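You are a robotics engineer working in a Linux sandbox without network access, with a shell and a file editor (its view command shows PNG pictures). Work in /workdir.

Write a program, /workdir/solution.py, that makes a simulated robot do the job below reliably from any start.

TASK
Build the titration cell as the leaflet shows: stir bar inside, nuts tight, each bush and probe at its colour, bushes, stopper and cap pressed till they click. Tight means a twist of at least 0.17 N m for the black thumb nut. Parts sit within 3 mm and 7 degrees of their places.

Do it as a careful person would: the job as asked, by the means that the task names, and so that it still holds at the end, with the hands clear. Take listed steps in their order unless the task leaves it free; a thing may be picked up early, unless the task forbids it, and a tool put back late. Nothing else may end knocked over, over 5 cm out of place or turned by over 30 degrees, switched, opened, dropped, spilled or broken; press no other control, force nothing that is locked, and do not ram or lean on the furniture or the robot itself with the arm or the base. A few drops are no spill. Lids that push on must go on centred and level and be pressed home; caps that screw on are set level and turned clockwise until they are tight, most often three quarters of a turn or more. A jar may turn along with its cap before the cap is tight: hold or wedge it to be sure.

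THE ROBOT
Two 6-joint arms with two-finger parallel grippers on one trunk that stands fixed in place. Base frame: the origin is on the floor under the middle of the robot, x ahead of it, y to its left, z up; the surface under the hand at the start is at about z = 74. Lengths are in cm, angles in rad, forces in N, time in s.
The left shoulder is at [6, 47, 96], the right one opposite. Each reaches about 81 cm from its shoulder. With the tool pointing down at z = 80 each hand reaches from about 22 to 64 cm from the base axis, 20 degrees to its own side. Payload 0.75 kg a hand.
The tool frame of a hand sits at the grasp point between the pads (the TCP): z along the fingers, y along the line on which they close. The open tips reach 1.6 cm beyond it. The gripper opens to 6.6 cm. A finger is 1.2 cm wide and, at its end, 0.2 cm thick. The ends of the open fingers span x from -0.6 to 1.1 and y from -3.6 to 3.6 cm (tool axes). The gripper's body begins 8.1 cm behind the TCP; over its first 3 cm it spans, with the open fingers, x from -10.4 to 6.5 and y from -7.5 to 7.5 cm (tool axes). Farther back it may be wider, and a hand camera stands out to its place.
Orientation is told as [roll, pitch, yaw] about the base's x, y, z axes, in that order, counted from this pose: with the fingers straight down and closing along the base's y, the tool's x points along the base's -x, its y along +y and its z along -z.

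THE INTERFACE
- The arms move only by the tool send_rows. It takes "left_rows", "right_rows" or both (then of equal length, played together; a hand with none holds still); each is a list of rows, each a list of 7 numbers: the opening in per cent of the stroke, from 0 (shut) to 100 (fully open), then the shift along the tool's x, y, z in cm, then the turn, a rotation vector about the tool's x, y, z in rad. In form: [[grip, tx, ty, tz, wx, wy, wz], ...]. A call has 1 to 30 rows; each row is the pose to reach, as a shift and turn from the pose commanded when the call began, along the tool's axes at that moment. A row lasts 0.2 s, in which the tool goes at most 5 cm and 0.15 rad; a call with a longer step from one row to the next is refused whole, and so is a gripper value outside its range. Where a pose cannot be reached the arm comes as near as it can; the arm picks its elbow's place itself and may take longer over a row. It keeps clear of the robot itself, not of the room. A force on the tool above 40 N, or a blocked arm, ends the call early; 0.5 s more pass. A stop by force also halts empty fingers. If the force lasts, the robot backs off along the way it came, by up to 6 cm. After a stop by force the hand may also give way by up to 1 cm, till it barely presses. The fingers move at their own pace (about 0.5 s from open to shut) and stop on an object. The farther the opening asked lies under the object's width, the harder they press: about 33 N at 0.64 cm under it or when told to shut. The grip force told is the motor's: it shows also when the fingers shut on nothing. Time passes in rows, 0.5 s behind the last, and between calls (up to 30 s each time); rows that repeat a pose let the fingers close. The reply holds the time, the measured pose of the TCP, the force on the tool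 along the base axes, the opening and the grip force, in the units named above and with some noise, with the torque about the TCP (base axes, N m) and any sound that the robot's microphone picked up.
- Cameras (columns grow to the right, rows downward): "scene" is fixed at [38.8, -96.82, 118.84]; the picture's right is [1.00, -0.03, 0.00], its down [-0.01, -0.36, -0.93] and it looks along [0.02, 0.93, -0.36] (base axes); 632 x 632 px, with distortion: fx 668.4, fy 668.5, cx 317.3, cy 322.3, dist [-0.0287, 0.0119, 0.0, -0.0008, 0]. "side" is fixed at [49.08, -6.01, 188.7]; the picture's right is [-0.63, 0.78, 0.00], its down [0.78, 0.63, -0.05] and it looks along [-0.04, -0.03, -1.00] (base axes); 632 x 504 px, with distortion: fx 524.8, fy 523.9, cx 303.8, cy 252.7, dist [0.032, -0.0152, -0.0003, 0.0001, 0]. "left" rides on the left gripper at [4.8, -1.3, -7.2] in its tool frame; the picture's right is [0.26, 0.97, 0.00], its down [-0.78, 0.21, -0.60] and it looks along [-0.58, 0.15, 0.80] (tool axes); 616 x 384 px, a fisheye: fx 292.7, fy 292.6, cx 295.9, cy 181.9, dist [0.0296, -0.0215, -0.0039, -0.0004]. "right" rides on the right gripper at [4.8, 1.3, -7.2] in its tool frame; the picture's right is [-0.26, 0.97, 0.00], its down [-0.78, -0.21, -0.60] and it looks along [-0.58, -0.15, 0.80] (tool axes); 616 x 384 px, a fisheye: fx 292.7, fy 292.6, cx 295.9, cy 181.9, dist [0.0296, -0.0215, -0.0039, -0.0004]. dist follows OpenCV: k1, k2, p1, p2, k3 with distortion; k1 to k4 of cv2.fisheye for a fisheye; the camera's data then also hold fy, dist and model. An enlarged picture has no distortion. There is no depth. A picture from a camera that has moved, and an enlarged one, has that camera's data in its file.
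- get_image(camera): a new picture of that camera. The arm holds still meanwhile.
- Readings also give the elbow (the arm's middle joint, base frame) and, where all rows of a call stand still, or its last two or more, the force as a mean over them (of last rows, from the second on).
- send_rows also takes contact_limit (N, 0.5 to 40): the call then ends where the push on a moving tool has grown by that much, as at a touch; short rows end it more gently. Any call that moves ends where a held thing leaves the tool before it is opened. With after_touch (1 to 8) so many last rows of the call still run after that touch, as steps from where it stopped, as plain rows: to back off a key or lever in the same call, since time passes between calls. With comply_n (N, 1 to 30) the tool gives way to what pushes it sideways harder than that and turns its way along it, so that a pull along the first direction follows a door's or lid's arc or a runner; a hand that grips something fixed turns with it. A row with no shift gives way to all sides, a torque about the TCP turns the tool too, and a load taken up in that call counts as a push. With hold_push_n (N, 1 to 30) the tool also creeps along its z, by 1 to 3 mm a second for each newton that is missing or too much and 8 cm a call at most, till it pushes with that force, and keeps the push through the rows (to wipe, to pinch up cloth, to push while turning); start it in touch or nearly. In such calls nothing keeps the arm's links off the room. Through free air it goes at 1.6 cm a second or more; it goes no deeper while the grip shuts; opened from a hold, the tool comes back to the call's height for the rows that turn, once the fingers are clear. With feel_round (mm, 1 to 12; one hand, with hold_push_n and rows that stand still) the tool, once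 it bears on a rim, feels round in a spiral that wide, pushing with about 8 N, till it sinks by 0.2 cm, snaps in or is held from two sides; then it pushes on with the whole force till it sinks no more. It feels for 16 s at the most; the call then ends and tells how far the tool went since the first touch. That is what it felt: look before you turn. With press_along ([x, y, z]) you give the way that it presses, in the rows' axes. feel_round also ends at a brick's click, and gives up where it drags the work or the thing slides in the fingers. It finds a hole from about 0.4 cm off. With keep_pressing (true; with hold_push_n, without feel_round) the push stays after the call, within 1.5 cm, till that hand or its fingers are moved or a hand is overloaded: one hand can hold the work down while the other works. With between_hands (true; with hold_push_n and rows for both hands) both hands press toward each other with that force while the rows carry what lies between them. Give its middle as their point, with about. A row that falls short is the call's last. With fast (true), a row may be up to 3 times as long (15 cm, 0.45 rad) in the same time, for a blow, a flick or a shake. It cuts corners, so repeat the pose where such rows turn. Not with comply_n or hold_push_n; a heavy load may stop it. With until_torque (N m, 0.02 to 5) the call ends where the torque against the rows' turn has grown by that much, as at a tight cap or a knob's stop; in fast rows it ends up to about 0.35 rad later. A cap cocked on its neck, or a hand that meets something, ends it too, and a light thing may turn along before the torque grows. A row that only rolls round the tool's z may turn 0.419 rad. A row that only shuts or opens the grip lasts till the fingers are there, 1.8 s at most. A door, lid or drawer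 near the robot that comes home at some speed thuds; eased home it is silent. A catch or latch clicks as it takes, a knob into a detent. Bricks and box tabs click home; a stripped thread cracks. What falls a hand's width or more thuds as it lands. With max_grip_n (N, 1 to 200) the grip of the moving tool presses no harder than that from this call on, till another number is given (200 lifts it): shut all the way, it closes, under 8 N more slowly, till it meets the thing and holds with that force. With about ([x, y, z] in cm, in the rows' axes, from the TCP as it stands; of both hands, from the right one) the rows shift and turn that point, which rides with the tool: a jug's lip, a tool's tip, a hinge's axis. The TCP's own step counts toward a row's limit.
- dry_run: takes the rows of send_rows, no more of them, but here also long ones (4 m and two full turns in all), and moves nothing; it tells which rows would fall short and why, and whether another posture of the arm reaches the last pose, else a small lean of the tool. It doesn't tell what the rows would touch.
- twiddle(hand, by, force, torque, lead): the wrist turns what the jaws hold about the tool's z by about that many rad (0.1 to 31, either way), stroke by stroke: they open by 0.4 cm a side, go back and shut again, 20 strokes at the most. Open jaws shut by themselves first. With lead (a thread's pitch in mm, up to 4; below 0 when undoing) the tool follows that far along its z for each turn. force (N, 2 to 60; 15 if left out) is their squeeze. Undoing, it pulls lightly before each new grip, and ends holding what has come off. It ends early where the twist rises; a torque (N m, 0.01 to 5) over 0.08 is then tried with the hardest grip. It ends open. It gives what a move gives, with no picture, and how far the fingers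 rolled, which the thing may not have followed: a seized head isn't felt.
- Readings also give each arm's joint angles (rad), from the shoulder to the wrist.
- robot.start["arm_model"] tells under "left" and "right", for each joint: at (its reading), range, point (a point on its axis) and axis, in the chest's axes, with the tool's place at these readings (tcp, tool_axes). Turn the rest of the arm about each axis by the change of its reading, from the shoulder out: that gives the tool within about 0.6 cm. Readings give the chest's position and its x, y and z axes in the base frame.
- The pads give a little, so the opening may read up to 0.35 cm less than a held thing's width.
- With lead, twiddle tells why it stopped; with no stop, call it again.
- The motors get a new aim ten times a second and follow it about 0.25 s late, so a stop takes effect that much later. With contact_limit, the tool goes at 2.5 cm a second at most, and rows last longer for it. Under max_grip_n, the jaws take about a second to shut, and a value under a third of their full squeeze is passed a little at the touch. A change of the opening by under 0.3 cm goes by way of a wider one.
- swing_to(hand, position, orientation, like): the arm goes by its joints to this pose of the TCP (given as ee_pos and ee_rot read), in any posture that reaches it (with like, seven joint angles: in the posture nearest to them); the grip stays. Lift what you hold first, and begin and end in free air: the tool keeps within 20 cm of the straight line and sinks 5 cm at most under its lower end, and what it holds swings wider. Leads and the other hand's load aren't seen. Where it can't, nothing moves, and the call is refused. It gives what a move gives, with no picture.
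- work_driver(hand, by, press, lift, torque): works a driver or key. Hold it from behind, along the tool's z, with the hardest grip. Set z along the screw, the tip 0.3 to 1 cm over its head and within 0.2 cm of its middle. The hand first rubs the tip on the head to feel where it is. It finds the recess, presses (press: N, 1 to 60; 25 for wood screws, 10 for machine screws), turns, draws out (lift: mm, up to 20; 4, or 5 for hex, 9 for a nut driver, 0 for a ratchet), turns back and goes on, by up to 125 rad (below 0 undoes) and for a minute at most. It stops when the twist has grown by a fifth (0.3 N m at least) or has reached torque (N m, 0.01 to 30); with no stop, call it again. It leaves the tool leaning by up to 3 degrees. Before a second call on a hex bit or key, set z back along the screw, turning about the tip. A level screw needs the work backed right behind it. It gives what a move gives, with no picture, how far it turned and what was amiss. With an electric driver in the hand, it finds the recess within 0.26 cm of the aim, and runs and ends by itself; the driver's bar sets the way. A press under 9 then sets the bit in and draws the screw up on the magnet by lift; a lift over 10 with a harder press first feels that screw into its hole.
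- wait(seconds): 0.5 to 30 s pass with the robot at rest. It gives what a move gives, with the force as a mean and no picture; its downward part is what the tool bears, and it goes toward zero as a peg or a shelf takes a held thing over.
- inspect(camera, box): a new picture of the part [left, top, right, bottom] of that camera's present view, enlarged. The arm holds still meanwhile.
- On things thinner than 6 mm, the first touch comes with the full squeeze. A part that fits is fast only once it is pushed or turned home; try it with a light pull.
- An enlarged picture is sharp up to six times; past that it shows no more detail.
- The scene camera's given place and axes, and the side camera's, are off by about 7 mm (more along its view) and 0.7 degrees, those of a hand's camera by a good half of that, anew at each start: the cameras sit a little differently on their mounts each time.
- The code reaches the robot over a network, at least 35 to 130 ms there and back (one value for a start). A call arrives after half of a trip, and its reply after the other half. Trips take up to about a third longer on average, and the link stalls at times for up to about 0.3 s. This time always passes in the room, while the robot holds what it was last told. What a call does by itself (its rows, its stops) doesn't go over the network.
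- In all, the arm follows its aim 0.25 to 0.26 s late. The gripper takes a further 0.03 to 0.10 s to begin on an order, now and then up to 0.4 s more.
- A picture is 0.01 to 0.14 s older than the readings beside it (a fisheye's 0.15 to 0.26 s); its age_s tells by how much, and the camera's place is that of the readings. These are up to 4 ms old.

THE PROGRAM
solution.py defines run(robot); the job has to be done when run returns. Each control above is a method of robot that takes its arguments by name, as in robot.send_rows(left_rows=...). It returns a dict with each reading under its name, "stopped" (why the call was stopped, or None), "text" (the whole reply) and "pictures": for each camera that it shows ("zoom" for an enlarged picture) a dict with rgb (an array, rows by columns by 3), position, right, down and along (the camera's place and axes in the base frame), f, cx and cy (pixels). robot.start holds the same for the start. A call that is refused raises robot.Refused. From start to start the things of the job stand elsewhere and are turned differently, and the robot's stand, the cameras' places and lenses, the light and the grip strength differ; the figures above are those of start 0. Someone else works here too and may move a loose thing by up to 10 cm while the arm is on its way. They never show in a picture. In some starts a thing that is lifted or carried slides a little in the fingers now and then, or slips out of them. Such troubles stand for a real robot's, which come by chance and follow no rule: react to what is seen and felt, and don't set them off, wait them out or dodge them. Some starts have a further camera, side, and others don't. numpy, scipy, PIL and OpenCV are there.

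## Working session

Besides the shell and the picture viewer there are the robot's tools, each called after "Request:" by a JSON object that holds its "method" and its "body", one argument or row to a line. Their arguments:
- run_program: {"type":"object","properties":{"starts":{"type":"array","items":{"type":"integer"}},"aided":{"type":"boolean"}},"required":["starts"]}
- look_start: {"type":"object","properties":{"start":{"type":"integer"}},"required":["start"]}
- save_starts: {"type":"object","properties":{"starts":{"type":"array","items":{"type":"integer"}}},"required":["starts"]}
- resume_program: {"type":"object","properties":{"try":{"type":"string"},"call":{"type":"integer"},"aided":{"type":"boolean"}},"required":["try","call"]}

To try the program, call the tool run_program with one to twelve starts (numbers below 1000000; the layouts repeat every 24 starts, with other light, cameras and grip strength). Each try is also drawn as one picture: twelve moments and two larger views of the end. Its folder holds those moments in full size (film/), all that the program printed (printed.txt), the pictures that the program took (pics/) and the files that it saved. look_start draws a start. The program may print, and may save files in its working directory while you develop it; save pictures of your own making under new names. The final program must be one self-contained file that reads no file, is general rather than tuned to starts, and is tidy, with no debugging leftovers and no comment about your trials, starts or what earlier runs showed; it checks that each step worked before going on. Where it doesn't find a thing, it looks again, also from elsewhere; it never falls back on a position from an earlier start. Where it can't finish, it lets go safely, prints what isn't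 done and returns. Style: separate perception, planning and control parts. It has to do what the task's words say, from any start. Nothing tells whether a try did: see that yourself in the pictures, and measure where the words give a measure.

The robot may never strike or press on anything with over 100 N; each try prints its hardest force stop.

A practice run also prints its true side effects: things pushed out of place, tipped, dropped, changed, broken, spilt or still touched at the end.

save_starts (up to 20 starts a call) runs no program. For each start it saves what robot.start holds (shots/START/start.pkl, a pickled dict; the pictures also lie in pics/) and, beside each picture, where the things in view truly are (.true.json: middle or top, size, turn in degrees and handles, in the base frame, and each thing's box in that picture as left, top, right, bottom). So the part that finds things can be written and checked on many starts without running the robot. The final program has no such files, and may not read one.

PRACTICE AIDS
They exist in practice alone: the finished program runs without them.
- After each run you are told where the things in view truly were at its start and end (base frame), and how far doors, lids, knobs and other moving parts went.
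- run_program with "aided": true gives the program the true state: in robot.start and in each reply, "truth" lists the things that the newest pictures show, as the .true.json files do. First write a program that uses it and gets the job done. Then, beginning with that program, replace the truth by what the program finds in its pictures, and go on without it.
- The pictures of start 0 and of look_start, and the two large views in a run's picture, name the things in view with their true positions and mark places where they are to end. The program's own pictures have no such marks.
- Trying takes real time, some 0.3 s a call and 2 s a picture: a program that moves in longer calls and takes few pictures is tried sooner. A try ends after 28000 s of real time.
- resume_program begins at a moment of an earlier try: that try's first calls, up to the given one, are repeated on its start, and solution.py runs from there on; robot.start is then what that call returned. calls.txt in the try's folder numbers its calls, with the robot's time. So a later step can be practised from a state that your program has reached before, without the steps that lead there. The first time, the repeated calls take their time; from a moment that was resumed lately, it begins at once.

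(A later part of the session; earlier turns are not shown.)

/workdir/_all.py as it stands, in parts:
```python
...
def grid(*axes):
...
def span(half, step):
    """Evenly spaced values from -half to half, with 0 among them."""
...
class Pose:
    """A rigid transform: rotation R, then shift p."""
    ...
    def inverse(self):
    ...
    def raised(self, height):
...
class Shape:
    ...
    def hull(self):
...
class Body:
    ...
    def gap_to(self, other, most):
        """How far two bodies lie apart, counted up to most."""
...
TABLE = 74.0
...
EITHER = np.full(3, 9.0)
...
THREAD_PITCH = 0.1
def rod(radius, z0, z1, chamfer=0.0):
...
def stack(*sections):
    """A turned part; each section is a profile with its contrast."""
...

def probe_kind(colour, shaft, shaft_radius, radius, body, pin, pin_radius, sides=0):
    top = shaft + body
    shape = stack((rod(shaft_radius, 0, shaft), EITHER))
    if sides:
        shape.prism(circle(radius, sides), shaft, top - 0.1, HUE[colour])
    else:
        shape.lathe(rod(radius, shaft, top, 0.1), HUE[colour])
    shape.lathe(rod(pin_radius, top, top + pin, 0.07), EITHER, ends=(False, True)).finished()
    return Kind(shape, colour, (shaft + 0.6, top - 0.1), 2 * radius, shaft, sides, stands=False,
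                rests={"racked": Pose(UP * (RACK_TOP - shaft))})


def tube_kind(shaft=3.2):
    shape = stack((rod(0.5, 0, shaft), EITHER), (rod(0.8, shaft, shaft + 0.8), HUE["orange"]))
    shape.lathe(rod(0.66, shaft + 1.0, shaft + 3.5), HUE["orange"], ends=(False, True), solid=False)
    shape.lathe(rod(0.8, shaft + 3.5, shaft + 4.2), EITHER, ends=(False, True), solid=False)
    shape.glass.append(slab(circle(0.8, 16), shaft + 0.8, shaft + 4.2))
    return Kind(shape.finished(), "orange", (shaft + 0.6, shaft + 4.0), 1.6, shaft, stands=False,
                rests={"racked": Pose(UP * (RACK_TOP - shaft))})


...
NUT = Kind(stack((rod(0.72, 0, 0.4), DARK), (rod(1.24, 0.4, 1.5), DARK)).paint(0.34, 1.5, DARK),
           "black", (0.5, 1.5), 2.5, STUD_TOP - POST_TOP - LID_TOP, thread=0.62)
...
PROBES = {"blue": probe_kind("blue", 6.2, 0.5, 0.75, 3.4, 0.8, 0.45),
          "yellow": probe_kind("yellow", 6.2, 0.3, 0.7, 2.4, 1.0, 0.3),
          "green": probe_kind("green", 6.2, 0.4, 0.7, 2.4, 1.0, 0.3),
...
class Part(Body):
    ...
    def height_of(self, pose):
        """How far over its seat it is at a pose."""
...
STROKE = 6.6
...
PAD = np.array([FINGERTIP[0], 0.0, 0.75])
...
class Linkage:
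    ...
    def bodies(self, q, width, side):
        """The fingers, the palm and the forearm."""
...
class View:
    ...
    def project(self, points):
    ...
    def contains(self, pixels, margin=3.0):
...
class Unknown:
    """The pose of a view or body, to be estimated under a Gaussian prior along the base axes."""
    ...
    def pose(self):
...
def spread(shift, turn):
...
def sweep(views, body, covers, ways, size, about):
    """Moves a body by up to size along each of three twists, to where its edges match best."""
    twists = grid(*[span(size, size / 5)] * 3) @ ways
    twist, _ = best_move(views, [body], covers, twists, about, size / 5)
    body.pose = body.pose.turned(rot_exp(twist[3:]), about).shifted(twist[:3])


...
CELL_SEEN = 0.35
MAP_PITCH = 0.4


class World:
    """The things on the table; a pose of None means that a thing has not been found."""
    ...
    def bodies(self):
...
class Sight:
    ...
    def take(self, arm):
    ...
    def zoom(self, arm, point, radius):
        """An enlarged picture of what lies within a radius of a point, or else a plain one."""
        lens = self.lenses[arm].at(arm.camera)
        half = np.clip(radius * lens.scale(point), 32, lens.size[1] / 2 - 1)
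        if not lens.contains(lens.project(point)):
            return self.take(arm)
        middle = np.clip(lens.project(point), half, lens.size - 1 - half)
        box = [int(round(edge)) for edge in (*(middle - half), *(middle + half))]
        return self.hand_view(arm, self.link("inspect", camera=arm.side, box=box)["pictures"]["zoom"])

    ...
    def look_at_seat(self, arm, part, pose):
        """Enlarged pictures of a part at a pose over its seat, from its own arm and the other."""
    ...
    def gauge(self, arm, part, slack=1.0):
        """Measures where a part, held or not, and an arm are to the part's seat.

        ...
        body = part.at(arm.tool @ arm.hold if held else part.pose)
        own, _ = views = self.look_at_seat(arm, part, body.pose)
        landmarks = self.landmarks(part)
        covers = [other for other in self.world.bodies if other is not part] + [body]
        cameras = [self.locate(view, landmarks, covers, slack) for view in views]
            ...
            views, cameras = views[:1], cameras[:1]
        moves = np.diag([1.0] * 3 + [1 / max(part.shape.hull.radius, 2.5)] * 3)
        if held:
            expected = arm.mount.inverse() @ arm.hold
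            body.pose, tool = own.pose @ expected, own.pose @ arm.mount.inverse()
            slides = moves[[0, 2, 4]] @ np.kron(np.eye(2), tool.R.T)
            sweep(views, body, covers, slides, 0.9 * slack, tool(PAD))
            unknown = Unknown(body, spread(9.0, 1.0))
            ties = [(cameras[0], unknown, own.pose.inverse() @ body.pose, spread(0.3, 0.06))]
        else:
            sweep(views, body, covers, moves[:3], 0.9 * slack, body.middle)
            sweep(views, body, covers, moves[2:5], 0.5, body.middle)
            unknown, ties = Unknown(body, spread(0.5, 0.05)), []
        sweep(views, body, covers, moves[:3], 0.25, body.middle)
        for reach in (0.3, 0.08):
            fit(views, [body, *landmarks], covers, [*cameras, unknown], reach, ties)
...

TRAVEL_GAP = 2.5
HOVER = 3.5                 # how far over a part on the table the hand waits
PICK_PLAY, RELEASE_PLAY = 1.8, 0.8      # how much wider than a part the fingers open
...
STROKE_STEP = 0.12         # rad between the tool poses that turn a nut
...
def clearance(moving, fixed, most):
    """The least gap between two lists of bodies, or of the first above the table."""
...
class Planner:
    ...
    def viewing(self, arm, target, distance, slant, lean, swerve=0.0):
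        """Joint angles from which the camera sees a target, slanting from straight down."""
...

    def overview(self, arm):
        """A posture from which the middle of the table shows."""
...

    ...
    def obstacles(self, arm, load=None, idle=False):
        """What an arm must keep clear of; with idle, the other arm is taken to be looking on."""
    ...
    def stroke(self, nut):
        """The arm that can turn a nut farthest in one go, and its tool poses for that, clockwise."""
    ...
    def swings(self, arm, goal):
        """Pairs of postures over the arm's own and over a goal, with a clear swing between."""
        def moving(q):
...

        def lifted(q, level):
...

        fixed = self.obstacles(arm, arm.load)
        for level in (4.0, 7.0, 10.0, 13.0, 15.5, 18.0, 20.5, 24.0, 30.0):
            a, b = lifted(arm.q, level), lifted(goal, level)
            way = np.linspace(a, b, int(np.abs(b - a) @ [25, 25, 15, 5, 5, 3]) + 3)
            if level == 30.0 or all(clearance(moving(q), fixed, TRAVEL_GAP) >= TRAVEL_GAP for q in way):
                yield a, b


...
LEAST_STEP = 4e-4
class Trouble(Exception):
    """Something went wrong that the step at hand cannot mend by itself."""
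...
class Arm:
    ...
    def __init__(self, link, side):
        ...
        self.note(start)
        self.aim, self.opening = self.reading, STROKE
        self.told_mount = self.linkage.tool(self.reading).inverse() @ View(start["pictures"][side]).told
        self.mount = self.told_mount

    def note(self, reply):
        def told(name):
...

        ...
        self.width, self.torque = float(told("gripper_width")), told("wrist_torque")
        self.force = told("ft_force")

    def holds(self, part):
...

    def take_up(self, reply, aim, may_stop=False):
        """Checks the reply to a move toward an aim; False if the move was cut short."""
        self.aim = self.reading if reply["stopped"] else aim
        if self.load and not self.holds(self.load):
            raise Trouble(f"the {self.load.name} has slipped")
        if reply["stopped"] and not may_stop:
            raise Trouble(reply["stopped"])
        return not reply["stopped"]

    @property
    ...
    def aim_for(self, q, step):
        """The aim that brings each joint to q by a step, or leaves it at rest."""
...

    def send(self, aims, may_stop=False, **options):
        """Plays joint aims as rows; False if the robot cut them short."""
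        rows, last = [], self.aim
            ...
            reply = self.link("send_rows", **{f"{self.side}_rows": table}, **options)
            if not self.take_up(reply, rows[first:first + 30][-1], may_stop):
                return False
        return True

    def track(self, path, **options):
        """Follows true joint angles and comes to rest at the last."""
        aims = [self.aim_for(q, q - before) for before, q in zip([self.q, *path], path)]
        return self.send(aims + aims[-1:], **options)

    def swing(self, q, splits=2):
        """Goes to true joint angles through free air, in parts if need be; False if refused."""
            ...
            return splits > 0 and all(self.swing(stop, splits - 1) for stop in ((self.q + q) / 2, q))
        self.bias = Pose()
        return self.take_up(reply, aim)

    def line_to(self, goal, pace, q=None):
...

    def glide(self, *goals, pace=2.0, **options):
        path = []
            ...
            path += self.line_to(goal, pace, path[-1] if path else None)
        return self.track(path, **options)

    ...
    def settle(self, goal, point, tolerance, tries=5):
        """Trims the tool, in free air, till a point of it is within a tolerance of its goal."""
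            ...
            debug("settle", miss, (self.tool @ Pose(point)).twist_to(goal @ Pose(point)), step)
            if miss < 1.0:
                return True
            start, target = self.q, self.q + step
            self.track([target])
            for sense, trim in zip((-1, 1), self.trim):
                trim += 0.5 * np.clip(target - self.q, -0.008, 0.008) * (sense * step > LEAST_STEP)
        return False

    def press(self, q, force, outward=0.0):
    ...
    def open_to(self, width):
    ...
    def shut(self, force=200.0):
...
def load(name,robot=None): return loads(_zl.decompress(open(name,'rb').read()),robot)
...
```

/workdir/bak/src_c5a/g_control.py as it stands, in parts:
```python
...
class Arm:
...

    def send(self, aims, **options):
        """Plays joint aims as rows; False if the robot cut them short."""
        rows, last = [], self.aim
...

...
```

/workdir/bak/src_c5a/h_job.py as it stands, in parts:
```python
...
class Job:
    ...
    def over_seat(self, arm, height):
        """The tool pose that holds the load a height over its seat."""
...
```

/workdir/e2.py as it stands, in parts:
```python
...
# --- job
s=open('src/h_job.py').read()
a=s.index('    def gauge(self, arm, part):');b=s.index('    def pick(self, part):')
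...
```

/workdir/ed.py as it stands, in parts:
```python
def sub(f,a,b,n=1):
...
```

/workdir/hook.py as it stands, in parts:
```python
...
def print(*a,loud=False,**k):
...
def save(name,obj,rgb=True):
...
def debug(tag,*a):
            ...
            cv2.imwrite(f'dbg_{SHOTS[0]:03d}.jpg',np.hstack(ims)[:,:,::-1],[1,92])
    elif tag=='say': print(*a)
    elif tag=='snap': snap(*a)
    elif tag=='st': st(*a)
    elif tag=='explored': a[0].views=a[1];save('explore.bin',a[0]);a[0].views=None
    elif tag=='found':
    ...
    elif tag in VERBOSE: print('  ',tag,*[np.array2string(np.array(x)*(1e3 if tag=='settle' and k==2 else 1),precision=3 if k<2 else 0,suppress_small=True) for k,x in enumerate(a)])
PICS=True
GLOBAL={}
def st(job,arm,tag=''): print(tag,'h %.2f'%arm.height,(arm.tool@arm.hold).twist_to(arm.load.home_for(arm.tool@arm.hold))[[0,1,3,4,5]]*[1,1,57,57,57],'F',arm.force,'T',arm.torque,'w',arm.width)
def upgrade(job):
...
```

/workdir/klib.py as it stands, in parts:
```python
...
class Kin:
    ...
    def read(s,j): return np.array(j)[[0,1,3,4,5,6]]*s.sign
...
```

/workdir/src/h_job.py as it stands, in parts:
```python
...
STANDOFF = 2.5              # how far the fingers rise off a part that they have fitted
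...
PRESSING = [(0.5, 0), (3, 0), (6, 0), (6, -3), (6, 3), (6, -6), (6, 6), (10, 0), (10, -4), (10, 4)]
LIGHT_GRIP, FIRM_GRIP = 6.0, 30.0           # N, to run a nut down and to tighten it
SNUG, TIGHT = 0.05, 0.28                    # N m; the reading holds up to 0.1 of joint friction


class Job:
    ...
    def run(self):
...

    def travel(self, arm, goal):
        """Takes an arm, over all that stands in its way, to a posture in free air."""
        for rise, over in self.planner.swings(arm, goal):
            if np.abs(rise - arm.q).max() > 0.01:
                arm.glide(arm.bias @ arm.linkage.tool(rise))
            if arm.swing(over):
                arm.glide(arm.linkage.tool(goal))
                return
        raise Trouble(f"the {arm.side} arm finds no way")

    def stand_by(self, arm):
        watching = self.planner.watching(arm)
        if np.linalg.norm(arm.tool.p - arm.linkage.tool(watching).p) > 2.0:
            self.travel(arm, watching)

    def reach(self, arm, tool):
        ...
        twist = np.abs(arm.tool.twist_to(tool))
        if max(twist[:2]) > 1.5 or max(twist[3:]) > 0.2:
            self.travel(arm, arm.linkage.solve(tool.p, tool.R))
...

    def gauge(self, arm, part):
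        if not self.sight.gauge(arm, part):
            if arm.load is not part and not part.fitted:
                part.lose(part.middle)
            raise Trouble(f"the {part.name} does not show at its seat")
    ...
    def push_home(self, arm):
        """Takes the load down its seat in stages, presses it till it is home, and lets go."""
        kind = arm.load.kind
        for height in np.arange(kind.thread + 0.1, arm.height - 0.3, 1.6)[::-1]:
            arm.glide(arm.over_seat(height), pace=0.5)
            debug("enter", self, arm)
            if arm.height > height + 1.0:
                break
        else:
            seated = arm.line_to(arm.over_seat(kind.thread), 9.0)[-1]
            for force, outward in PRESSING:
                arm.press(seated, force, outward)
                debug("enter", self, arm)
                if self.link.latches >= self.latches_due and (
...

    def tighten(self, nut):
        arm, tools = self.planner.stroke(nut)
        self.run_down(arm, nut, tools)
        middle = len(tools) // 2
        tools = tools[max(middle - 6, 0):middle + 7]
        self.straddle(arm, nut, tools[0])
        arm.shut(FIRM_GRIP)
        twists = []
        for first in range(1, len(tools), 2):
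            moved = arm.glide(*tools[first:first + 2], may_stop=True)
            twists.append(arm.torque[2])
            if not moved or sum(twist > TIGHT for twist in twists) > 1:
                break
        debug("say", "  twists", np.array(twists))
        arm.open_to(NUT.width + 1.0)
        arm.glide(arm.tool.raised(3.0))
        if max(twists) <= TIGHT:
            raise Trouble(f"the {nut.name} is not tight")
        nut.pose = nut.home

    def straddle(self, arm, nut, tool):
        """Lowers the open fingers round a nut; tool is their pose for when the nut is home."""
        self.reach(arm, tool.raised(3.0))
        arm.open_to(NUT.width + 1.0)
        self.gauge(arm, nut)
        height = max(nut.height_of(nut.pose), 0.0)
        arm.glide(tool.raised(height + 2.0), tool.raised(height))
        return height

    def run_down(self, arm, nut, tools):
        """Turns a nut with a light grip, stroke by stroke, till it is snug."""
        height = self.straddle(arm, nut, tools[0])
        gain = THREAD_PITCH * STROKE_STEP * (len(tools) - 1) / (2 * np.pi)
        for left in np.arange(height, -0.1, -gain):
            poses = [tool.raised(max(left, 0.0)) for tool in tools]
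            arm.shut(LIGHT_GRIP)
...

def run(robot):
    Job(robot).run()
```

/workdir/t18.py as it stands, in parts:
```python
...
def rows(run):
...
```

View /workdir/v/a.png

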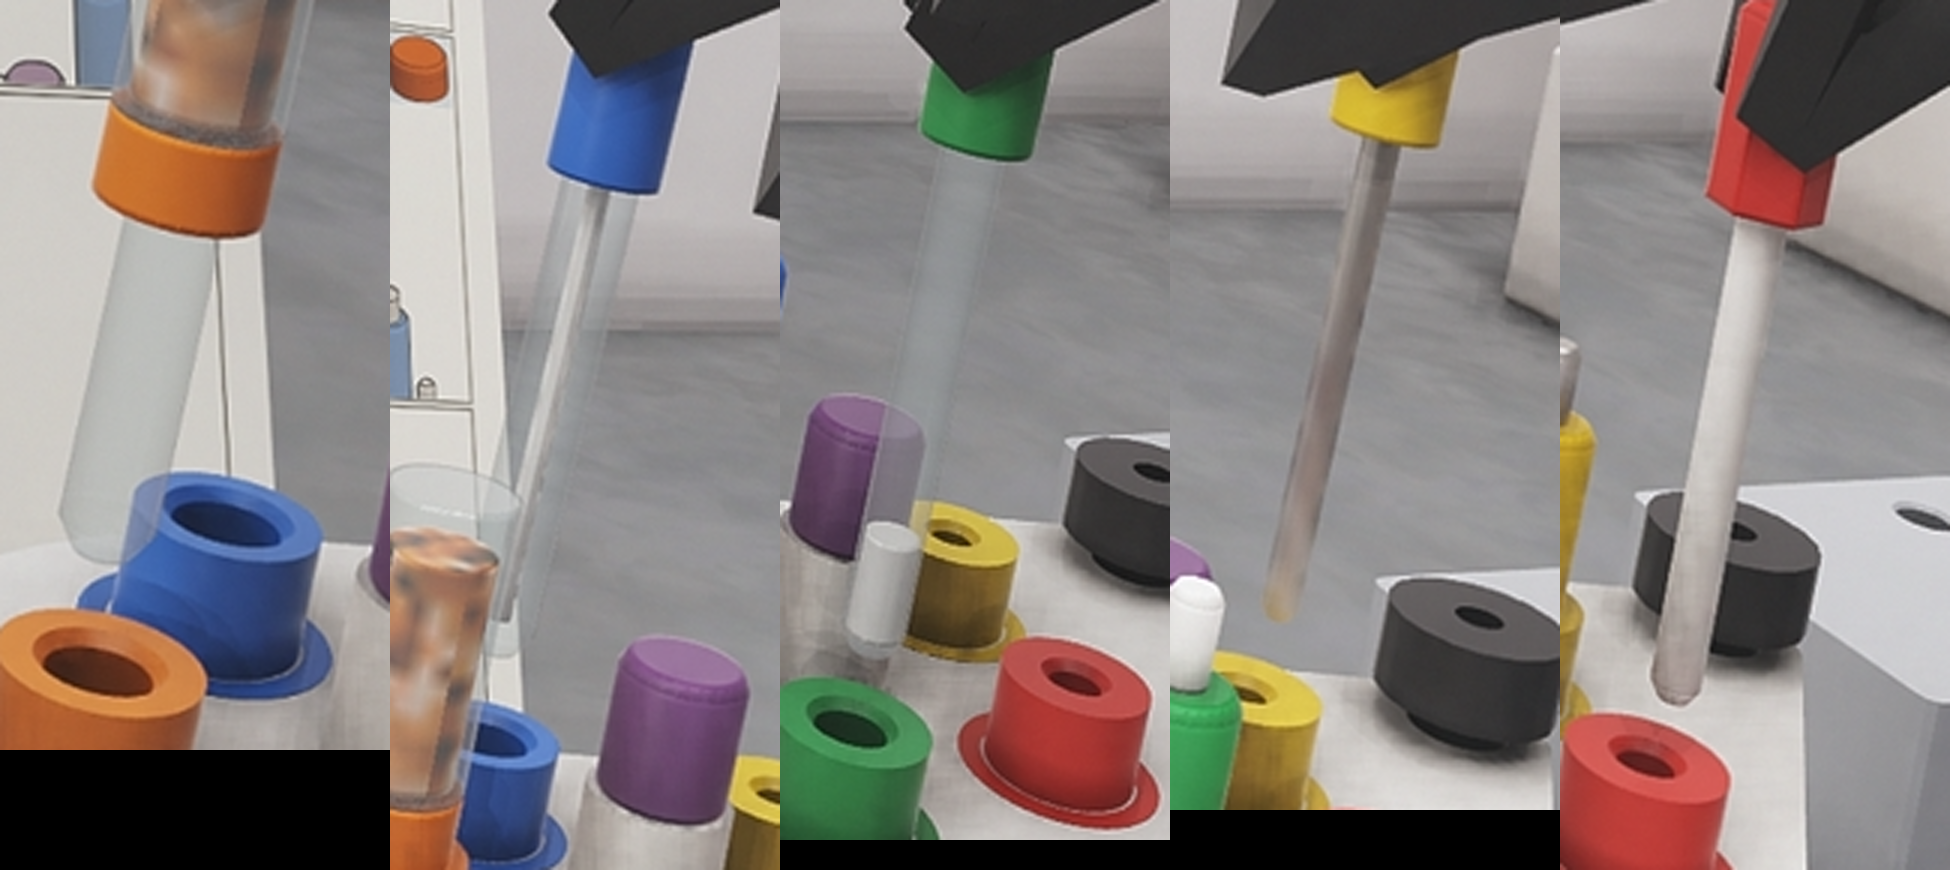

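```bash
cd /workdir; export OMP_NUM_THREADS=1; python3 lg.py 024_start9; ls runs/024_start9/state*; python3 t32.py 024_start9 $(ls runs/024_start9/state* | sed -n 3p | sed 's/.*_0*\([0-9]*\).bin/\1/') 100 300 | cut -c1-120 | head -90
```

```text
## 024_start9
cell 0.84 [53.55 0.12 74. ] [57] | sb R35 s1:0.68 found stir bar (array([54.02, 0.95, 78.31]), 1.57) [84] | l L35 [110] | ltn L20 at z0.60 T0 STOP 218 send_rows stopped in row 4 (left hand): the torque grew by the amount asked; the commanded pose is n run down 0.6032551335187435 -0.04991675293039588 False left 19 twists [ 0.08 0.03 -0.01 0.02 -0.03 0.11] TROUBLE the left thumb nut is not tight STOP 243 send_rows stopped in row 4 (left hand): the torque grew by the amount asked; the commanded pose is n run down 0.0 0.0 False left 19 twists [ 0.07 0.04 -0.03 0.07 0.09 0.06] TROUBLE the left thumb nut is not tight STOP 272 send_rows stopped in row 4 (left hand): the torque grew by the amount asked; the commanded pose is n run down 0.0 -0.03437746770784939 False left 19 twists [0.09 0.04 0.02 0.03 0.05 0.07] TROUBLE the left thumb nut is not tight STOP 297 send_rows stopped in row 8 (left hand): the torque grew by the amount asked; the commanded pose is n run down 0.0 0.0 False left 19 twists [0.33 0.34] [311] | rtn L48 REFUSED swing_to it found no way there; nothing moved REFUSED swing_to it found no way there; nothing moved at z0.49 T0 STOP 410 send_rows stopped in row 9 (right hand): the torque grew by the amount asked; the commanded pose is run down 0.4769742681087621 -0.07306521521682807 False right 19 twists [0.13 0.11 0.01 0.03 0.09 0.18] TROUBLE the right thumb nut is not tight STOP 438 send_rows stopped in row 4 (right hand): the torque grew by the amount asked; the commanded pose is run down 0.0 0.0 False right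 19 twists [0.09 0.05 0. 0.04 0.06 0.06] TROUBLE the right thumb nut is not tight STOP 463 send_rows stopped in row 2 (right hand): the held thing left the tool; the commanded pose is now the run down 0.0 0.0 False right 19 twists [0.24 0.24 0.19 0.17 0.23 0.32] [481] | ob L28 S [507] | bb L42 S [534] | gb R35 S [559] | yb R28 S [586] | rb R28 S [612] | s L35 S [640] | op R42 [672] | bp R42 [701] | gp R35 [735] | yp R35 g53:0.62 [766] | rp R28 [794] | c R42 REFUSED swing_to it found no way there; nothing moved REFUSED swing_to it found no way there; nothing moved REFUSED swing_to it found no way there; nothing moved REFUSED swing_to it found no way there; nothing moved REFUSED swing_to it found no way there; nothing moved pop@819 S S [829] end 832 t=1607 19:26:16
runs/024_start9/state_0057.bin
runs/024_start9/state_0084.bin
runs/024_start9/state_0110.bin
runs/024_start9/state_0311.bin
runs/024_start9/state_0481.bin
runs/024_start9/state_0507.bin
runs/024_start9/state_0534.bin
runs/024_start9/state_0559.bin
runs/024_start9/state_0586.bin
runs/024_start9/state_0612.bin
runs/024_start9/state_0640.bin
runs/024_start9/state_0672.bin
runs/024_start9/state_0701.bin
runs/024_start9/state_0735.bin
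runs/024_start9/state_0766.bin
runs/024_start9/state_0794.bin
runs/024_start9/state_0829.bin
109 truth []
110 truth []
115 truth []
122 truth [([54.3, 7.8, 88.0], 150.0)]
123 truth [([54.3, 7.8, 88.0], 150.0)]
132 truth [([54.4, 7.8, 86.3], 150.0)]
133 truth [([54.4, 7.8, 86.3], 150.0)]
137 open hd 0.40 lean 25 [0.04 0.13] low 3.09 w 3.53 Tz -0.11 Troll -0.02 F [-17.  18.  -2.] 
138 truth [([54.4, 7.8, 86.3], 150.0)]
139 truth [([54.4, 7.8, 86.3], 150.0)]
141 shut hd 0.40 lean 25 [ 0.02 -0.01] low 0.30 w 2.40 Tz -0.12 Troll -0.01 F [-17.  18.  -0.] 
142 glid hd -1.74 lean 25 [-0.18  0.05] low 0.59 w 2.37 Tz 0.19 Troll 0.02 F [-21.  13.  -6.] 
143 open hd -1.75 lean 25 [-0.12 -0.01] low 0.88 w 3.51 Tz 0.13 Troll -0.02 F [-20.  12.  -1.] 
144 glid hd 0.40 lean 25 [0.03 0.11] low 0.96 w 3.51 Tz -0.11 Troll 0.02 F [-18.  19.  -2.] 
145 shut hd 0.41 lean 25 [-0.02 -0.03] low 0.97 w 2.38 Tz -0.11 Troll -0.01 F [-17.  18.  -1.] 
146 glid hd -1.75 lean 25 [-0.07  0.05] low 1.00 w 2.40 Tz 0.19 Troll 0.04 F [-20.  12.  -0.] 
147 open hd -1.75 lean 25 [-0.08 -0.01] low 1.00 w 3.49 Tz 0.14 Troll 0.00 F [-22.  14.  -2.] 
148 glid hd 0.40 lean 25 [0.06 0.1 ] low 0.99 w 3.49 Tz -0.17 Troll -0.02 F [-18.  19.  -3.] 
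149 shut hd 0.41 lean 25 [ 0.05 -0.03] low 1.06 w 2.40 Tz -0.12 Troll 0.03 F [-14.  16.   1.] 
150 glid hd -1.75 lean 25 [-0.06  0.05] low 0.95 w 2.39 Tz 0.11 Troll -0.02 F [-19.  11.  -0.] 
151 open hd -1.76 lean 25 [ 0.01 -0.08] low 0.94 w 3.50 Tz 0.14 Troll -0.01 F [-22.  14.  -1.] 
152 glid hd 0.40 lean 25 [-0.02  0.06] low 0.92 w 3.50 Tz -0.08 Troll 0.01 F [-17.  18.  -1.] 
153 shut hd 0.41 lean 25 [ 0.06 -0.01] low 0.97 w 2.42 Tz -0.12 Troll 0.01 F [-17.  18.  -0.] 
154 glid hd -1.75 lean 25 [-0.07  0.06] low 0.95 w 2.40 Tz 0.16 Troll -0.01 F [-20.  12.  -0.] 
155 open hd -1.75 lean 25 [-0.07  0.01] low 0.96 w 3.48 Tz 0.10 Troll 0.00 F [-17.  10.  -1.] 
156 glid hd 0.41 lean 25 [0.08 0.1 ] low 0.96 w 3.48 Tz -0.16 Troll 0.00 F [-17.  19.  -2.] 
157 shut hd 0.41 lean 25 [ 0.05 -0.01] low 0.99 w 2.43 Tz -0.14 Troll -0.01 F [-17.  19.   0.] 
158 glid hd -1.75 lean 25 [-0.03  0.07] low 0.98 w 2.39 Tz 0.15 Troll -0.01 F [-15.   9.  -0.] 
159 open hd -1.75 lean 25 [-0.04  0.07] low 0.96 w 3.51 Tz -0.02 Troll 0.05 F [ 1. -0.  3.] 
160 glid hd 0.40 lean 25 [0.04 0.12] low 0.88 w 3.51 Tz -0.17 Troll -0.03 F [-17.  20.  -2.] 
161 shut hd 0.41 lean 25 [-0.01 -0.01] low 0.89 w 2.42 Tz 0.09 Troll -0.00 F [ 5. -6.  3.] 
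162 glid hd -1.75 lean 25 [-0.05  0.06] low 0.90 w 2.40 Tz 0.15 Troll -0.02 F [-22.  14.  -0.] 
163 open hd -1.76 lean 25 [0.03 0.05] low 0.90 w 3.50 Tz 0.10 Troll -0.01 F [-19.  12.  -0.] 
164 glid hd 0.40 lean 25 [0.04 0.11] low 0.93 w 3.50 Tz -0.17 Troll -0.03 F [-18.  19.  -1.] 
165 shut hd 0.41 lean 25 [ 0.11 -0.02] low 0.89 w 2.43 Tz 0.04 Troll 0.02 F [ 2. -2.  2.] 
166 glid hd -1.75 lean 25 [-0.02  0.07] low 0.92 w 2.41 Tz 0.21 Troll 0.05 F [-22.  13.   0.] 
167 open hd -1.76 lean 25 [0.03 0.02] low 0.69 w 3.47 Tz -0.11 Troll -0.03 F [10. -6.  3.] 
168 glid hd 0.41 lean 25 [0.11 0.09] low 0.82 w 3.47 Tz -0.17 Troll -0.04 F [-18.  19.  -1.] 
169 shut hd 0.41 lean 25 [ 0.03 -0.03] low 0.85 w 2.43 Tz -0.12 Troll 0.01 F [-16.  18.   1.] 
170 glid hd -1.75 lean 25 [-0.01  0.06] low 0.76 w 2.40 Tz 0.16 Troll -0.03 F [-20.  12.  -1.] 
171 open hd -1.75 lean 25 [-0.01  0.03] low 0.77 w 3.51 Tz 0.09 Troll -0.00 F [-16.  10.   0.] 
172 glid hd 0.40 lean 25 [0.1  0.15] low 0.81 w 3.51 Tz -0.13 Troll 0.02 F [-19.  19.  -1.] 
173 shut hd 0.41 lean 25 [ 0.06 -0.01] low 0.90 w 2.40 Tz 0.15 Troll 0.04 F [ 5. -6.  4.] 
174 glid hd -1.75 lean 25 [-0.    0.04] low 0.91 w 2.40 Tz 0.20 Troll 0.04 F [-21.  12.  -0.] 
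175 open hd -1.75 lean 25 [ 0.03 -0.09] low 0.82 w 3.48 Tz 0.12 Troll -0.02 F [-22.  14.  -2.] 
176 glid hd 0.41 lean 25 [0.14 0.13] low 0.56 w 3.48 Tz 0.07 Troll -0.03 F [  8. -10.   3.] 
177 shut hd 0.41 lean 25 [ 0.06 -0.01] low 0.82 w 2.44 Tz -0.03 Troll 0.00 F [-13.  14.  -0.] 
178 glid hd -1.75 lean 25 [-0.01  0.07] low 0.74 w 2.41 Tz 0.15 Troll 0.04 F [-14.   7.  -1.] 
179 open hd -1.76 lean 25 [-0.01  0.04] low 0.75 w 3.47 Tz 0.15 Troll 0.02 F [-22.  13.  -2.] 
180 glid hd 0.41 lean 25 [0.07 0.14] low 0.74 w 3.47 Tz 0.01 Troll 0.03 F [-10.   9.   0.] 
181 shut hd 0.41 lean 25 [ 0.01 -0.01] low 0.82 w 2.40 Tz 0.11 Troll -0.00 F [ 7. -6.  4.] 
182 glid hd -1.75 lean 25 [-0.06  0.06] low 0.80 w 2.38 Tz 0.18 Troll 0.02 F [-16.   9.   0.] 
183 open hd -1.75 lean 25 [-0.06 -0.03] low 0.72 w 3.51 Tz 0.15 Troll 0.00 F [-22.  14.  -2.] 
184 glid hd 0.41 lean 25 [0.05 0.11] low 0.68 w 3.51 Tz -0.14 Troll -0.01 F [-17.  19.  -1.] 
185 shut hd 0.40 lean 25 [ 0.04 -0.03] low 0.69 w 2.39 Tz -0.11 Troll 0.01 F [-16.  17.   0.] 
186 glid hd -1.75 lean 25 [-0.03  0.06] low 0.71 w 2.38 Tz 0.13 Troll -0.04 F [-19.  12.  -1.] 
187 open hd -1.76 lean 25 [-0.05 -0.03] low 0.71 w 3.53 Tz 0.12 Troll -0.00 F [-18.  11.  -1.] 
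188 glid hd 0.40 lean 25 [-0.01  0.1 ] low 0.63 w 3.53 Tz -0.16 Troll 0.01 F [-18.  19.  -0.] 
189 shut hd 0.41 lean 25 [-0.04 -0.02] low 0.33 w 2.41 Tz -0.13 Troll 0.03 F [-9. 11. -0.] 
190 glid hd -1.75 lean 25 [-0.12  0.05] low 0.40 w 2.40 Tz 0.13 Troll 0.02 F [-20.  12.  -0.] 
191 open hd -1.75 lean 25 [-0.13 -0.03] low 0.59 w 3.49 Tz 0.13 Troll -0.01 F [-23.  14.  -2.] 
192 glid hd 0.40 lean 25 [0.1  0.13] low 0.61 w 3.49 Tz -0.10 Troll 0.00 F [-13.  14.  -0.] 
193 shut hd 0.41 lean 25 [ 0.11 -0.03] low 0.67 w 2.43 Tz 0.10 Troll 0.02 F [ 0. -1.  3.] 
194 glid hd -1.75 lean 25 [0.01 0.05] low 0.58 w 2.39 Tz 0.17 Troll -0.01 F [-20.  11.  -0.] 
195 open hd -1.76 lean 25 [-0.03 -0.05] low 0.56 w 3.49 Tz 0.11 Troll -0.02 F [-20.  12.  -1.] 
196 glid hd 0.40 lean 25 [0.11 0.04] low 0.47 w 3.49 Tz -0.13 Troll -0.01 F [-15.  16.  -1.] 
197 shut hd 0.40 lean 25 [ 0.01 -0.03] low 0.24 w 2.42 Tz -0.13 Troll 0.01 F [-16.  17.   0.] 
198 glid hd -1.75 lean 25 [-0.08  0.06] low 0.32 w 2.39 Tz 0.16 Troll 0.01 F [-20.  12.  -0.] 
199 open hd -1.76 lean 25 [0.   0.02] low 0.32 w 3.48 Tz 0.11 Troll -0.01 F [-8.  5. -1.] 
200 glid hd 0.40 lean 25 [0.09 0.1 ] low 0.52 w 3.48 Tz -0.11 Troll 0.01 F [-16.  17.  -2.] 
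201 shut hd 0.41 lean 25 [ 0.18 -0.02] low 0.39 w 2.41 Tz 0.12 Troll 0.02 F [ 6. -6.  2.] 
202 glid hd -1.75 lean 25 [0.   0.08] low 0.46 w 2.41 Tz 0.15 Troll -0.04 F [-21.  12.   0.] 
203 open hd -1.76 lean 25 [ 0.04 -0.09] low 0.45 w 3.50 Tz 0.12 Troll -0.03 F [-22.  13.  -1.] 
204 glid hd 0.40 lean 25 [0.07 0.08] low 0.47 w 3.50 Tz -0.16 Troll -0.02 F [-17.  18.  -1.] 
205 shut hd 0.40 lean 25 [-0.   -0.03] low 0.20 w 2.40 Tz -0.14 Troll 0.01 F [-16.  18.   1.] 
206 glid hd -1.75 lean 25 [-0.12  0.05] low 0.25 w 2.37 Tz 0.15 Troll 0.01 F [-20.  12.   0.] 
207 open hd -1.75 lean 25 [-0.01 -0.14] low 0.33 w 3.51 Tz 0.15 Troll 0.00 F [-20.  11.  -2.] 
208 glid hd 0.41 lean 25 [0.07 0.12] low 0.43 w 3.51 Tz -0.10 Troll 0.00 F [-16.  17.  -2.] 
209 shut hd 0.41 lean 25 [ 0.09 -0.03] low 0.52 w 2.42 Tz -0.13 Troll -0.03 F [-15.  17.   0.] 
210 glid hd -1.75 lean 25 [-0.02  0.06] low 0.44 w 2.36 Tz 0.15 Troll -0.03 F [-20.  12.   0.] 
211 open hd -1.75 lean 25 [-0.06 -0.04] low 0.42 w 3.49 Tz 0.12 Troll -0.00 F [-20.  12.  -1.] 
212 glid hd 0.40 lean 25 [0.09 0.07] low 0.43 w 3.49 Tz -0.15 Troll -0.05 F [-17.  19.  -2.] 
213 shut hd 0.41 lean 25 [ 0.06 -0.04] low 0.44 w 2.41 Tz -0.09 Troll 0.01 F [-16.  17.  -0.] 
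214 glid hd -1.74 lean 25 [-0.15  0.06] low 0.48 w 2.45 Tz 0.21 Troll 0.08 F [-22.  13.  -1.] 
215 open hd -1.75 lean 25 [-0.15  0.06] low 0.36 w 3.53 Tz 0.13 Troll -0.01 F [-22.  13.  -1.] 
216 glid hd 0.41 lean 25 [0.13 0.09] low 0.40 w 3.53 Tz -0.17 Troll -0.01 F [-17.  18.  -0.] 
217 shut hd 0.41 lean 25 [0.17 0.  ] low 0.43 w 2.46 Tz -0.08 Troll -0.04 F [-8.  9. -0.] 
218 glid hd 0.07 lean 25 [-0.13  0.02] low 0.40 w 2.44 Tz -0.12 Troll 0.03 F [-7.  8. -3.] STOP
219 open hd 0.07 lean 25 [-0.1   0.07] low 0.41 w 3.43 Tz -0.08 Troll 0.06 F [-4.  6. -2.] 
220 glid hd 0.08 lean 26 [0.13 0.06] low 5.19 w 3.43 Tz -0.09 Troll -0.01 F [-2.  0. -7.] 
```

```bash
cd /workdir; export OMP_NUM_THREADS=1; cp -r src bak/src_c7a; df -h . | tail -1; cat ed.py; cat > e1.py <<'E'
from ed import sub
# things
sub('b','''def probe_kind(colour, shaft, shaft_radius, radius, body, pin, pin_radius, sides=0):
    top = shaft + body
    shape = stack((rod(shaft_radius, 0, shaft), EITHER))
''','''def tipped(radius, length):
    return [(radius - 0.08, 0.0), (radius, 0.12), (radius, length)]


def probe_kind(colour, shaft, shaft_radius, radius, body, pin, pin_radius, sides=0):
    top = shaft + body
    shape = stack((tipped(shaft_radius, shaft), EITHER))
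''')
sub('b','stack((rod(0.5, 0, shaft), EITHER), (rod(0.8, shaft','stack((tipped(0.45, shaft), EITHER), (rod(0.8, shaft')
sub('b','probe_kind("yellow", 6.2, 0.3,','probe_kind("yellow", 6.2, 0.25,')
# control
sub('g','''        self.aim, self.opening = self.reading, STROKE
''','''        self.aim, self.opening = self.reading, STROKE
        self.is_adrift = False      # after a stop, the aim is known only roughly till the next swing
''')
sub('g','''        self.force = told("ft_force")
''','')
sub('g','''    def take_up(self, reply, aim, may_stop=False):
        """Checks the reply to a move toward an aim; False if the move was cut short."""
        self.aim = self.reading if reply["stopped"] else aim
        if self.load and not self.holds(self.load):
            raise Trouble(f"the {self.load.name} has slipped")
        if reply["stopped"] and not may_stop:
            raise Trouble(reply["stopped"])
        return not reply["stopped"]
''','''    def take_up(self, reply, aim):
        """Checks the reply to a move toward an aim."""
        self.aim = aim
        if reply["stopped"]:
            self.aim, self.is_adrift = self.aim_for(self.q, np.zeros(6)), True
            raise Trouble(reply["stopped"])
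        if self.load and not self.holds(self.load):
            raise Trouble(f"the {self.load.name} has slipped")
''')
sub('g','''    def send(self, aims, may_stop=False, **options):
        """Plays joint aims as rows; False if the robot cut them short."""''','''    def send(self, aims, **options):
        """Plays joint aims as rows."""''')
sub('g','''            if not self.take_up(reply, rows[first:first + 30][-1], may_stop):
                return False
        return True

    def track(self, path, **options):''','''            self.take_up(reply, rows[first:first + 30][-1])

    def track(self, path):''')
sub('g','return self.send(aims + aims[-1:], **options)','self.send(aims + aims[-1:])')
sub('g','''        self.bias = Pose()
        return self.take_up(reply, aim)
''','''        self.bias, self.is_adrift = Pose(), False
        self.take_up(reply, aim)
        return True
''')
sub('g','def glide(self, *goals, pace=2.0, **options):','def glide(self, *goals, pace=2.0):')
sub('g','return self.track(path, **options)','self.track(path)')
sub('g','''            if miss < 1.0:
                return True
            start, target = self.q, self.q + step
''','''            if miss < 1.0:
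                return
            target = self.q + step
''')
sub('g',''' * (sense * step > LEAST_STEP)
        return False
''',''' * (sense * step > LEAST_STEP)
''')
# planning
sub('f','''    def overview(self, arm):''','''    def aside(self, arm):
        """A posture on the arm's own side, out of the other one's way."""
        return self.viewing(arm, np.array([36.0, 0.8 * arm.linkage.shoulder[1], TABLE]), 38.0, 0.35, 0.1)

    def overview(self, arm):''')
sub('f','''        fixed = self.obstacles(arm, arm.load)
        for level in (4.0, 7.0, 10.0, 13.0, 15.5, 18.0, 20.5, 24.0, 30.0):
            a, b = lifted(arm.q, level), lifted(goal, level)
            way = np.linspace(a, b, int(np.abs(b - a) @ [25, 25, 15, 5, 5, 3]) + 3)
            if level == 30.0 or all(clearance(moving(q), fixed, TRAVEL_GAP) >= TRAVEL_GAP for q in way):
                yield a, b
''','''        def is_clear(a, b, fixed, gap):
            way = np.linspace(a, b, int(np.abs(b - a) @ [25, 25, 15, 5, 5, 3]) + 3)
            return all(one.gap_to(other, gap) >= gap for q in way[1:] for one in moving(q) for other in fixed)

        fixed, other_arm = self.obstacles(arm, arm.load), arm.other.bodies()
        for level, gap in TRAVEL_LEVELS:
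            a, b = lifted(arm.q, level), lifted(goal, level)
            if (is_clear(a, b, fixed, gap) and is_clear(arm.q, a, other_arm, 0.3)
                    and is_clear(b, goal, other_arm, 0.3)):
                yield a, b
''')
sub('f','''TRAVEL_GAP = 2.5
''','''# Heights over the table at which the hand may travel, each with the gap that it must keep there.
TRAVEL_LEVELS = [*((level, 2.5) for level in (4, 7, 10, 13, 15.5, 18, 20.5, 24)), (28, 1.0)]
''')
E
python3 e1.py; grep -n "clearance" src/*
```

```text
/dev/vda        252G  3.1G   79G   4% /
def sub(f,a,b,n=1):
    f=f if '/' in f or f.endswith('.py') else __import__('glob').glob(f'/workdir/src/{f}_*.py')[0]
    s=open(f).read();assert s.count(a)>=1,(f,a);open(f,'w').write(s.replace(a,b) if n==0 else s.replace(a,b,n))
src/f_planning.py:14:def clearance(moving, fixed, most):
src/f_planning.py:91:            near, far = clearance([fingers], fixed, 0.5), clearance(rest, [*fixed, part.at(self.pose)], 2.5)
```

```bash
cd /workdir; export OMP_NUM_THREADS=1; cat > e1.py <<'E'
from ed import sub
sub('f','''def clearance(moving, fixed, most):
    """The least gap between two lists of bodies, or of the first above the table."""
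    gaps = [body.bottom - TABLE for body in moving]
    return min(most, *gaps, *(a.gap_to(b, most) for a in moving for b in fixed))
''','''def gap_between(moving, fixed, most):
    return min(most, *(a.gap_to(b, most) for a in moving for b in fixed))


def clearance(moving, fixed, most):
    """The least gap between two lists of bodies, or of the first above the table."""
    return min(gap_between(moving, fixed, most), *(body.bottom - TABLE for body in moving))
''')
sub('f','''        def is_clear(a, b, fixed, gap):
            way = np.linspace(a, b, int(np.abs(b - a) @ [25, 25, 15, 5, 5, 3]) + 3)
            return all(one.gap_to(other, gap) >= gap for q in way[1:] for one in moving(q) for other in fixed)

        fixed, other_arm = self.obstacles(arm, arm.load), arm.other.bodies()
        for level, gap in TRAVEL_LEVELS:
            a, b = lifted(arm.q, level), lifted(goal, level)
            if (is_clear(a, b, fixed, gap) and is_clear(arm.q, a, other_arm, 0.3)
                    and is_clear(b, goal, other_arm, 0.3)):
                yield a, b
''','''        def way(a, b):
            return map(moving, np.linspace(a, b, int(np.abs(b - a) @ [25, 25, 15, 5, 5, 3]) + 3))

        fixed, other = self.obstacles(arm, arm.load), arm.other.bodies()
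        least = gap_between(moving(arm.q), other, 0.6) - 0.1
        for level, gap in TRAVEL_LEVELS:
            a, b = lifted(arm.q, level), lifted(goal, level)
            if (all(clearance(bodies, fixed, gap) >= gap for bodies in way(a, b))
                    and all(gap_between(bodies, other, 1.0) > least for bodies in way(arm.q, a))
                    and all(gap_between(bodies, other, 1.0) > 0.5 for bodies in way(b, goal))):
                yield a, b
''')
# job
sub('h','''    def travel(self, arm, goal):
        """Takes an arm, over all that stands in its way, to a posture in free air."""
        for rise, over in self.planner.swings(arm, goal):
            if np.abs(rise - arm.q).max() > 0.01:
                arm.glide(arm.bias @ arm.linkage.tool(rise))
            if arm.swing(over):
                arm.glide(arm.linkage.tool(goal))
                return
        raise Trouble(f"the {arm.side} arm finds no way")

    def stand_by(self, arm):
        watching = self.planner.watching(arm)
        if np.linalg.norm(arm.tool.p - arm.linkage.tool(watching).p) > 2.0:
            self.travel(arm, watching)
''','''    def cross(self, arm, goal):
        """Takes an arm, over all that stands in its way, to a posture; False if it finds no way."""
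        for rise, over in self.planner.swings(arm, goal):
            if np.abs(rise - arm.q).max() > 0.01:
                arm.glide(arm.bias @ arm.linkage.tool(rise))
            if arm.swing(over):
                arm.glide(arm.linkage.tool(goal))
                return True
        return False

    def travel(self, arm, goal):
        """Takes an arm to a posture in free air; if need be, the other one makes way."""
        if not (self.cross(arm, goal)
                or self.cross(arm.other, self.planner.aside(arm.other)) and self.cross(arm, goal)):
            raise Trouble(f"the {arm.side} arm finds no way")

    def is_watching(self, arm):
        return np.linalg.norm(arm.tool.p - arm.linkage.tool(self.planner.watching(arm)).p) < 2.0

    def stand_by(self, arm):
        if not self.is_watching(arm):
            self.travel(arm, self.planner.watching(arm))
''')
sub('h','if max(twist[:2]) > 1.5 or max(twist[3:]) > 0.2:','if arm.is_adrift or max(twist[:2]) > 1.5 or max(twist[3:]) > 0.2:')
sub('h','''    def gauge(self, arm, part):
        if not''','''    def gauge(self, arm, part):
        if not self.is_watching(arm.other):
            self.cross(arm.other, self.planner.watching(arm.other))
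        if not''')
s=open('src/h_job.py').read()
a=s.index('    def tighten(self, nut):');b=s.index('def run(robot):')
s=s[:a]+'''    def tighten(self, nut):
        """Runs a nut down with a light grip, and turns on with a firm one till the twist rises."""
        arm, tools = self.planner.stroke(nut)
        gain = THREAD_PITCH * STROKE_STEP * (len(tools) - 1) / (2 * np.pi)
        self.reach(arm, tools[0].raised(STANDOFF + nut.kind.thread))
        arm.open_to(NUT.width + TURNING_PLAY)
        self.gauge(arm, nut)
        heights = np.arange(max(nut.height_of(nut.pose), 2.5 * gain), 0.0, -gain)
        arm.glide(tools[0].raised(heights[0] + 0.8))
        arm.settle(tools[0].raised(heights[0]), PAD, spread(0.15, 0.03))
        nut.pose = nut.home
        idle = [self.turn(arm, nut, [tool.raised(height) for tool in tools], LIGHT_GRIP) for height in heights]
        twists = []
        while len(twists) < FIRM_STROKES and sum(twist > TIGHT for twist in twists[-3:]) < 2:
            twists.append(self.turn(arm, nut, tools, FIRM_GRIP) - np.median(idle))
        debug("say", "  twists", arm.side, len(tools), heights[0], np.array(idle), np.array(twists))
        arm.glide(arm.tool.raised(STANDOFF))
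        self.gauge(arm, nut)
        if sum(twist > TIGHT for twist in twists) < 2 or nut.height_of(nut.pose) > NUT.thread / 2:
            raise Trouble(f"the {nut.name} is not tight")
        nut.pose = nut.home

    def turn(self, arm, nut, tools, grip):
        """One stroke on a nut, and the way back; gives the twist read at the stroke's end."""
        arm.shut(grip)
        if not arm.holds(nut):
            raise Trouble(f"the fingers missed the {nut.name}")
        arm.glide(*tools[1:])
        twist = arm.torque[2]
        arm.open_to(NUT.width + TURNING_PLAY)
        arm.glide(*tools[-2::-1])
        return twist


'''+s[b:]
open('src/h_job.py','w').write(s)
sub('h','''LIGHT_GRIP, FIRM_GRIP = 6.0, 30.0           # N, to run a nut down and to tighten it
SNUG, TIGHT = 0.05, 0.28                    # N m; the reading holds up to 0.1 of joint friction
''','''LIGHT_GRIP, FIRM_GRIP = 6.0, 28.0       # N; the fingers slip on a nut before its thread strips
TIGHT = 0.2                 # N m beyond what the joints' friction shows while a nut runs free
FIRM_STROKES = 10
TURNING_PLAY = 1.0
''')
sub('h','''        """Takes the load down its seat in stages, presses it till it is home, and lets go."""
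        kind = arm.load.kind
''','''        """Takes the load down its seat in stages, presses it till it is home, and lets go."""
        part, kind = arm.load, arm.load.kind
''')
sub('h','''            if arm.height > height + 1.0:
                break
''','''            if arm.height > height + 1.0:
                arm.glide(arm.over_seat(arm.height), pace=0.5)
                self.gauge(arm, part)
                if not part.is_started:
                    raise Trouble(f"the {part.name} has missed its seat")
                break
''')
# perception
sub('e','''        """An enlarged picture of what lies within a radius of a point, or else a plain one."""''','''        """An enlarged picture of what lies within a radius of a point."""''')
sub('e','''        if not lens.contains(lens.project(point)):
            return self.take(arm)
''','')
sub('e','''        own, _ = views = self.look_at_seat(arm, part, body.pose)
''','''        own, _ = views = self.look_at_seat(arm, part, body.pose)
        debug("gauging", self, arm, part, views, slack)
''')
sub('e','''        moves = np.diag([1.0] * 3 + [1 / max(part.shape.hull.radius, 2.5)] * 3)
        if held:
            expected = arm.mount.inverse() @ arm.hold
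            body.pose, tool = own.pose @ expected, own.pose @ arm.mount.inverse()
            slides = moves[[0, 2, 4]] @ np.kron(np.eye(2), tool.R.T)
            sweep(views, body, covers, slides, 0.9 * slack, tool(PAD))
            unknown = Unknown(body, spread(9.0, 1.0))
            ties = [(cameras[0], unknown, own.pose.inverse() @ body.pose, spread(0.3, 0.06))]
        else:
            sweep(views, body, covers, moves[:3], 0.9 * slack, body.middle)
            sweep(views, body, covers, moves[2:5], 0.5, body.middle)
            unknown, ties = Unknown(body, spread(0.5, 0.05)), []
        sweep(views, body, covers, moves[:3], 0.25, body.middle)
''','''        if held:
            tool = own.pose @ arm.mount.inverse()
            body.pose = tool @ arm.hold
            for _ in range(2):
                sweep(views, body, covers, SLIDES @ np.kron(np.eye(2), tool.R.T), 0.9 * slack, tool(PAD))
            unknown = Unknown(body, spread(9.0, 1.0))
            ties = [(cameras[0], unknown, own.pose.inverse() @ body.pose, spread(0.3, 0.06))]
        else:
            sweep(views, body, covers, SHIFTS, 0.9 * slack, body.middle)
            unknown, ties = Unknown(body, spread(0.5, 0.05)), []
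        for ways, size in ((SHIFTS, 0.25), (TILTS, 0.5), (SHIFTS, 0.15)):
            sweep(views, body, covers, ways, size, body.pose(part.kind.mark))
''')
sub('d','''    """Moves a body by up to size along each of three twists, to where its edges match best."""
    twists = grid(*[span(size, size / 5)] * 3) @ ways
''','''    """Moves a body along three twists, its far end by up to size, to where its edges match best."""
    reach = np.linalg.norm(body.pose(body.shape.hull.corners) - about, axis=1).max()
    twists = grid(*[span(size, size / 5)] * 3) @ ways * spread(1.0, 1 / max(reach, 2.5))
''')
sub('e','''MAP_PITCH = 0.4
''','''MAP_PITCH = 0.4
SHIFTS, TILTS = np.eye(6)[:3], np.eye(6)[2:5]
SLIDES = np.eye(6)[[0, 2, 4]]           # how a part can move between the pads, in tool axes
''')
sub('hook.py','''    elif tag=='say': print(*a)
''','''    elif tag=='say': print(*a)
    elif tag=='gauging':
        if SAVE_GAUGE: save(f'gauge_{SHOTS[0]+1:03d}.bin',(a[0].link.robot.n,*a),rgb=False)
''')
sub('hook.py',"PICS=True","PICS=True;SAVE_GAUGE=True")
sub('hook.py',"'F',arm.force,","'F',np.array(job.robot.log[-1]['r'][arm.side+'_ft_force']),")
E
python3 e1.py; python3 -c "import dev"; ls runs/024_start1/find*; python3 lg.py 024_start1
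```

```text
runs/024_start1/find_0102.bin
runs/024_start1/find_0115.bin
runs/024_start1/find_0128.bin
runs/024_start1/find_0140.bin
runs/024_start1/find_0150.bin
runs/024_start1/find_0161.bin
runs/024_start1/find_0172.bin
## 024_start1
cell 0.78 [56.88 -5.45 74. ] [58] | sb L20+R35 | sb R35 s2:0.68 found stir bar (array([65.56, 6.96, 74.46]), 1.57) TROUBLE there is no way to bring the stir bar to its place found stir bar (array([ 76.98, -10.73, 74.46]), 1.57) TROUBLE there is no way to bring the stir bar to its place found stir bar (array([ 76.29, -12.35, 74.46]), 1.57) TROUBLE there is no way to bring the stir bar to its place found stir bar (array([ 75.41, -15.92, 74.46]), 1.57) TROUBLE there is no way to bring the stir bar to its place found stir bar (array([ 76.25, -12.05, 74.46]), 1.57) TROUBLE there is no way to bring the stir bar to its place found stir bar (array([ 75.62, -15.04, 74.46]), 1.57) TROUBLE there is no way to bring the stir bar to its place found stir bar (array([ 76.57, -10.83, 74.46]), 1.57) TROUBLE there is no way to bring the stir bar to its place Giving up: there is no way to bring the stir bar to its place Not done: the stir bar is not in place Not done: the lid is not in place Not done: the left thumb nut is not in place Not done: the right thumb nut is not in place Not done: the blue bush is not in place Not done: the orange bush is not in place Not done: the green bush is not in place Not done: the red bush is not in place Not done: the yellow bush is not in place Not done: the stopper is not in place Not done: the blue probe is not in place Not done: the yellow probe is not in place Not done: the green probe is not in place Not done: the red probe is not in place Not done: the orange probe is not in place Not done: the cap is not in place end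 176 t=289 19:26:16
```

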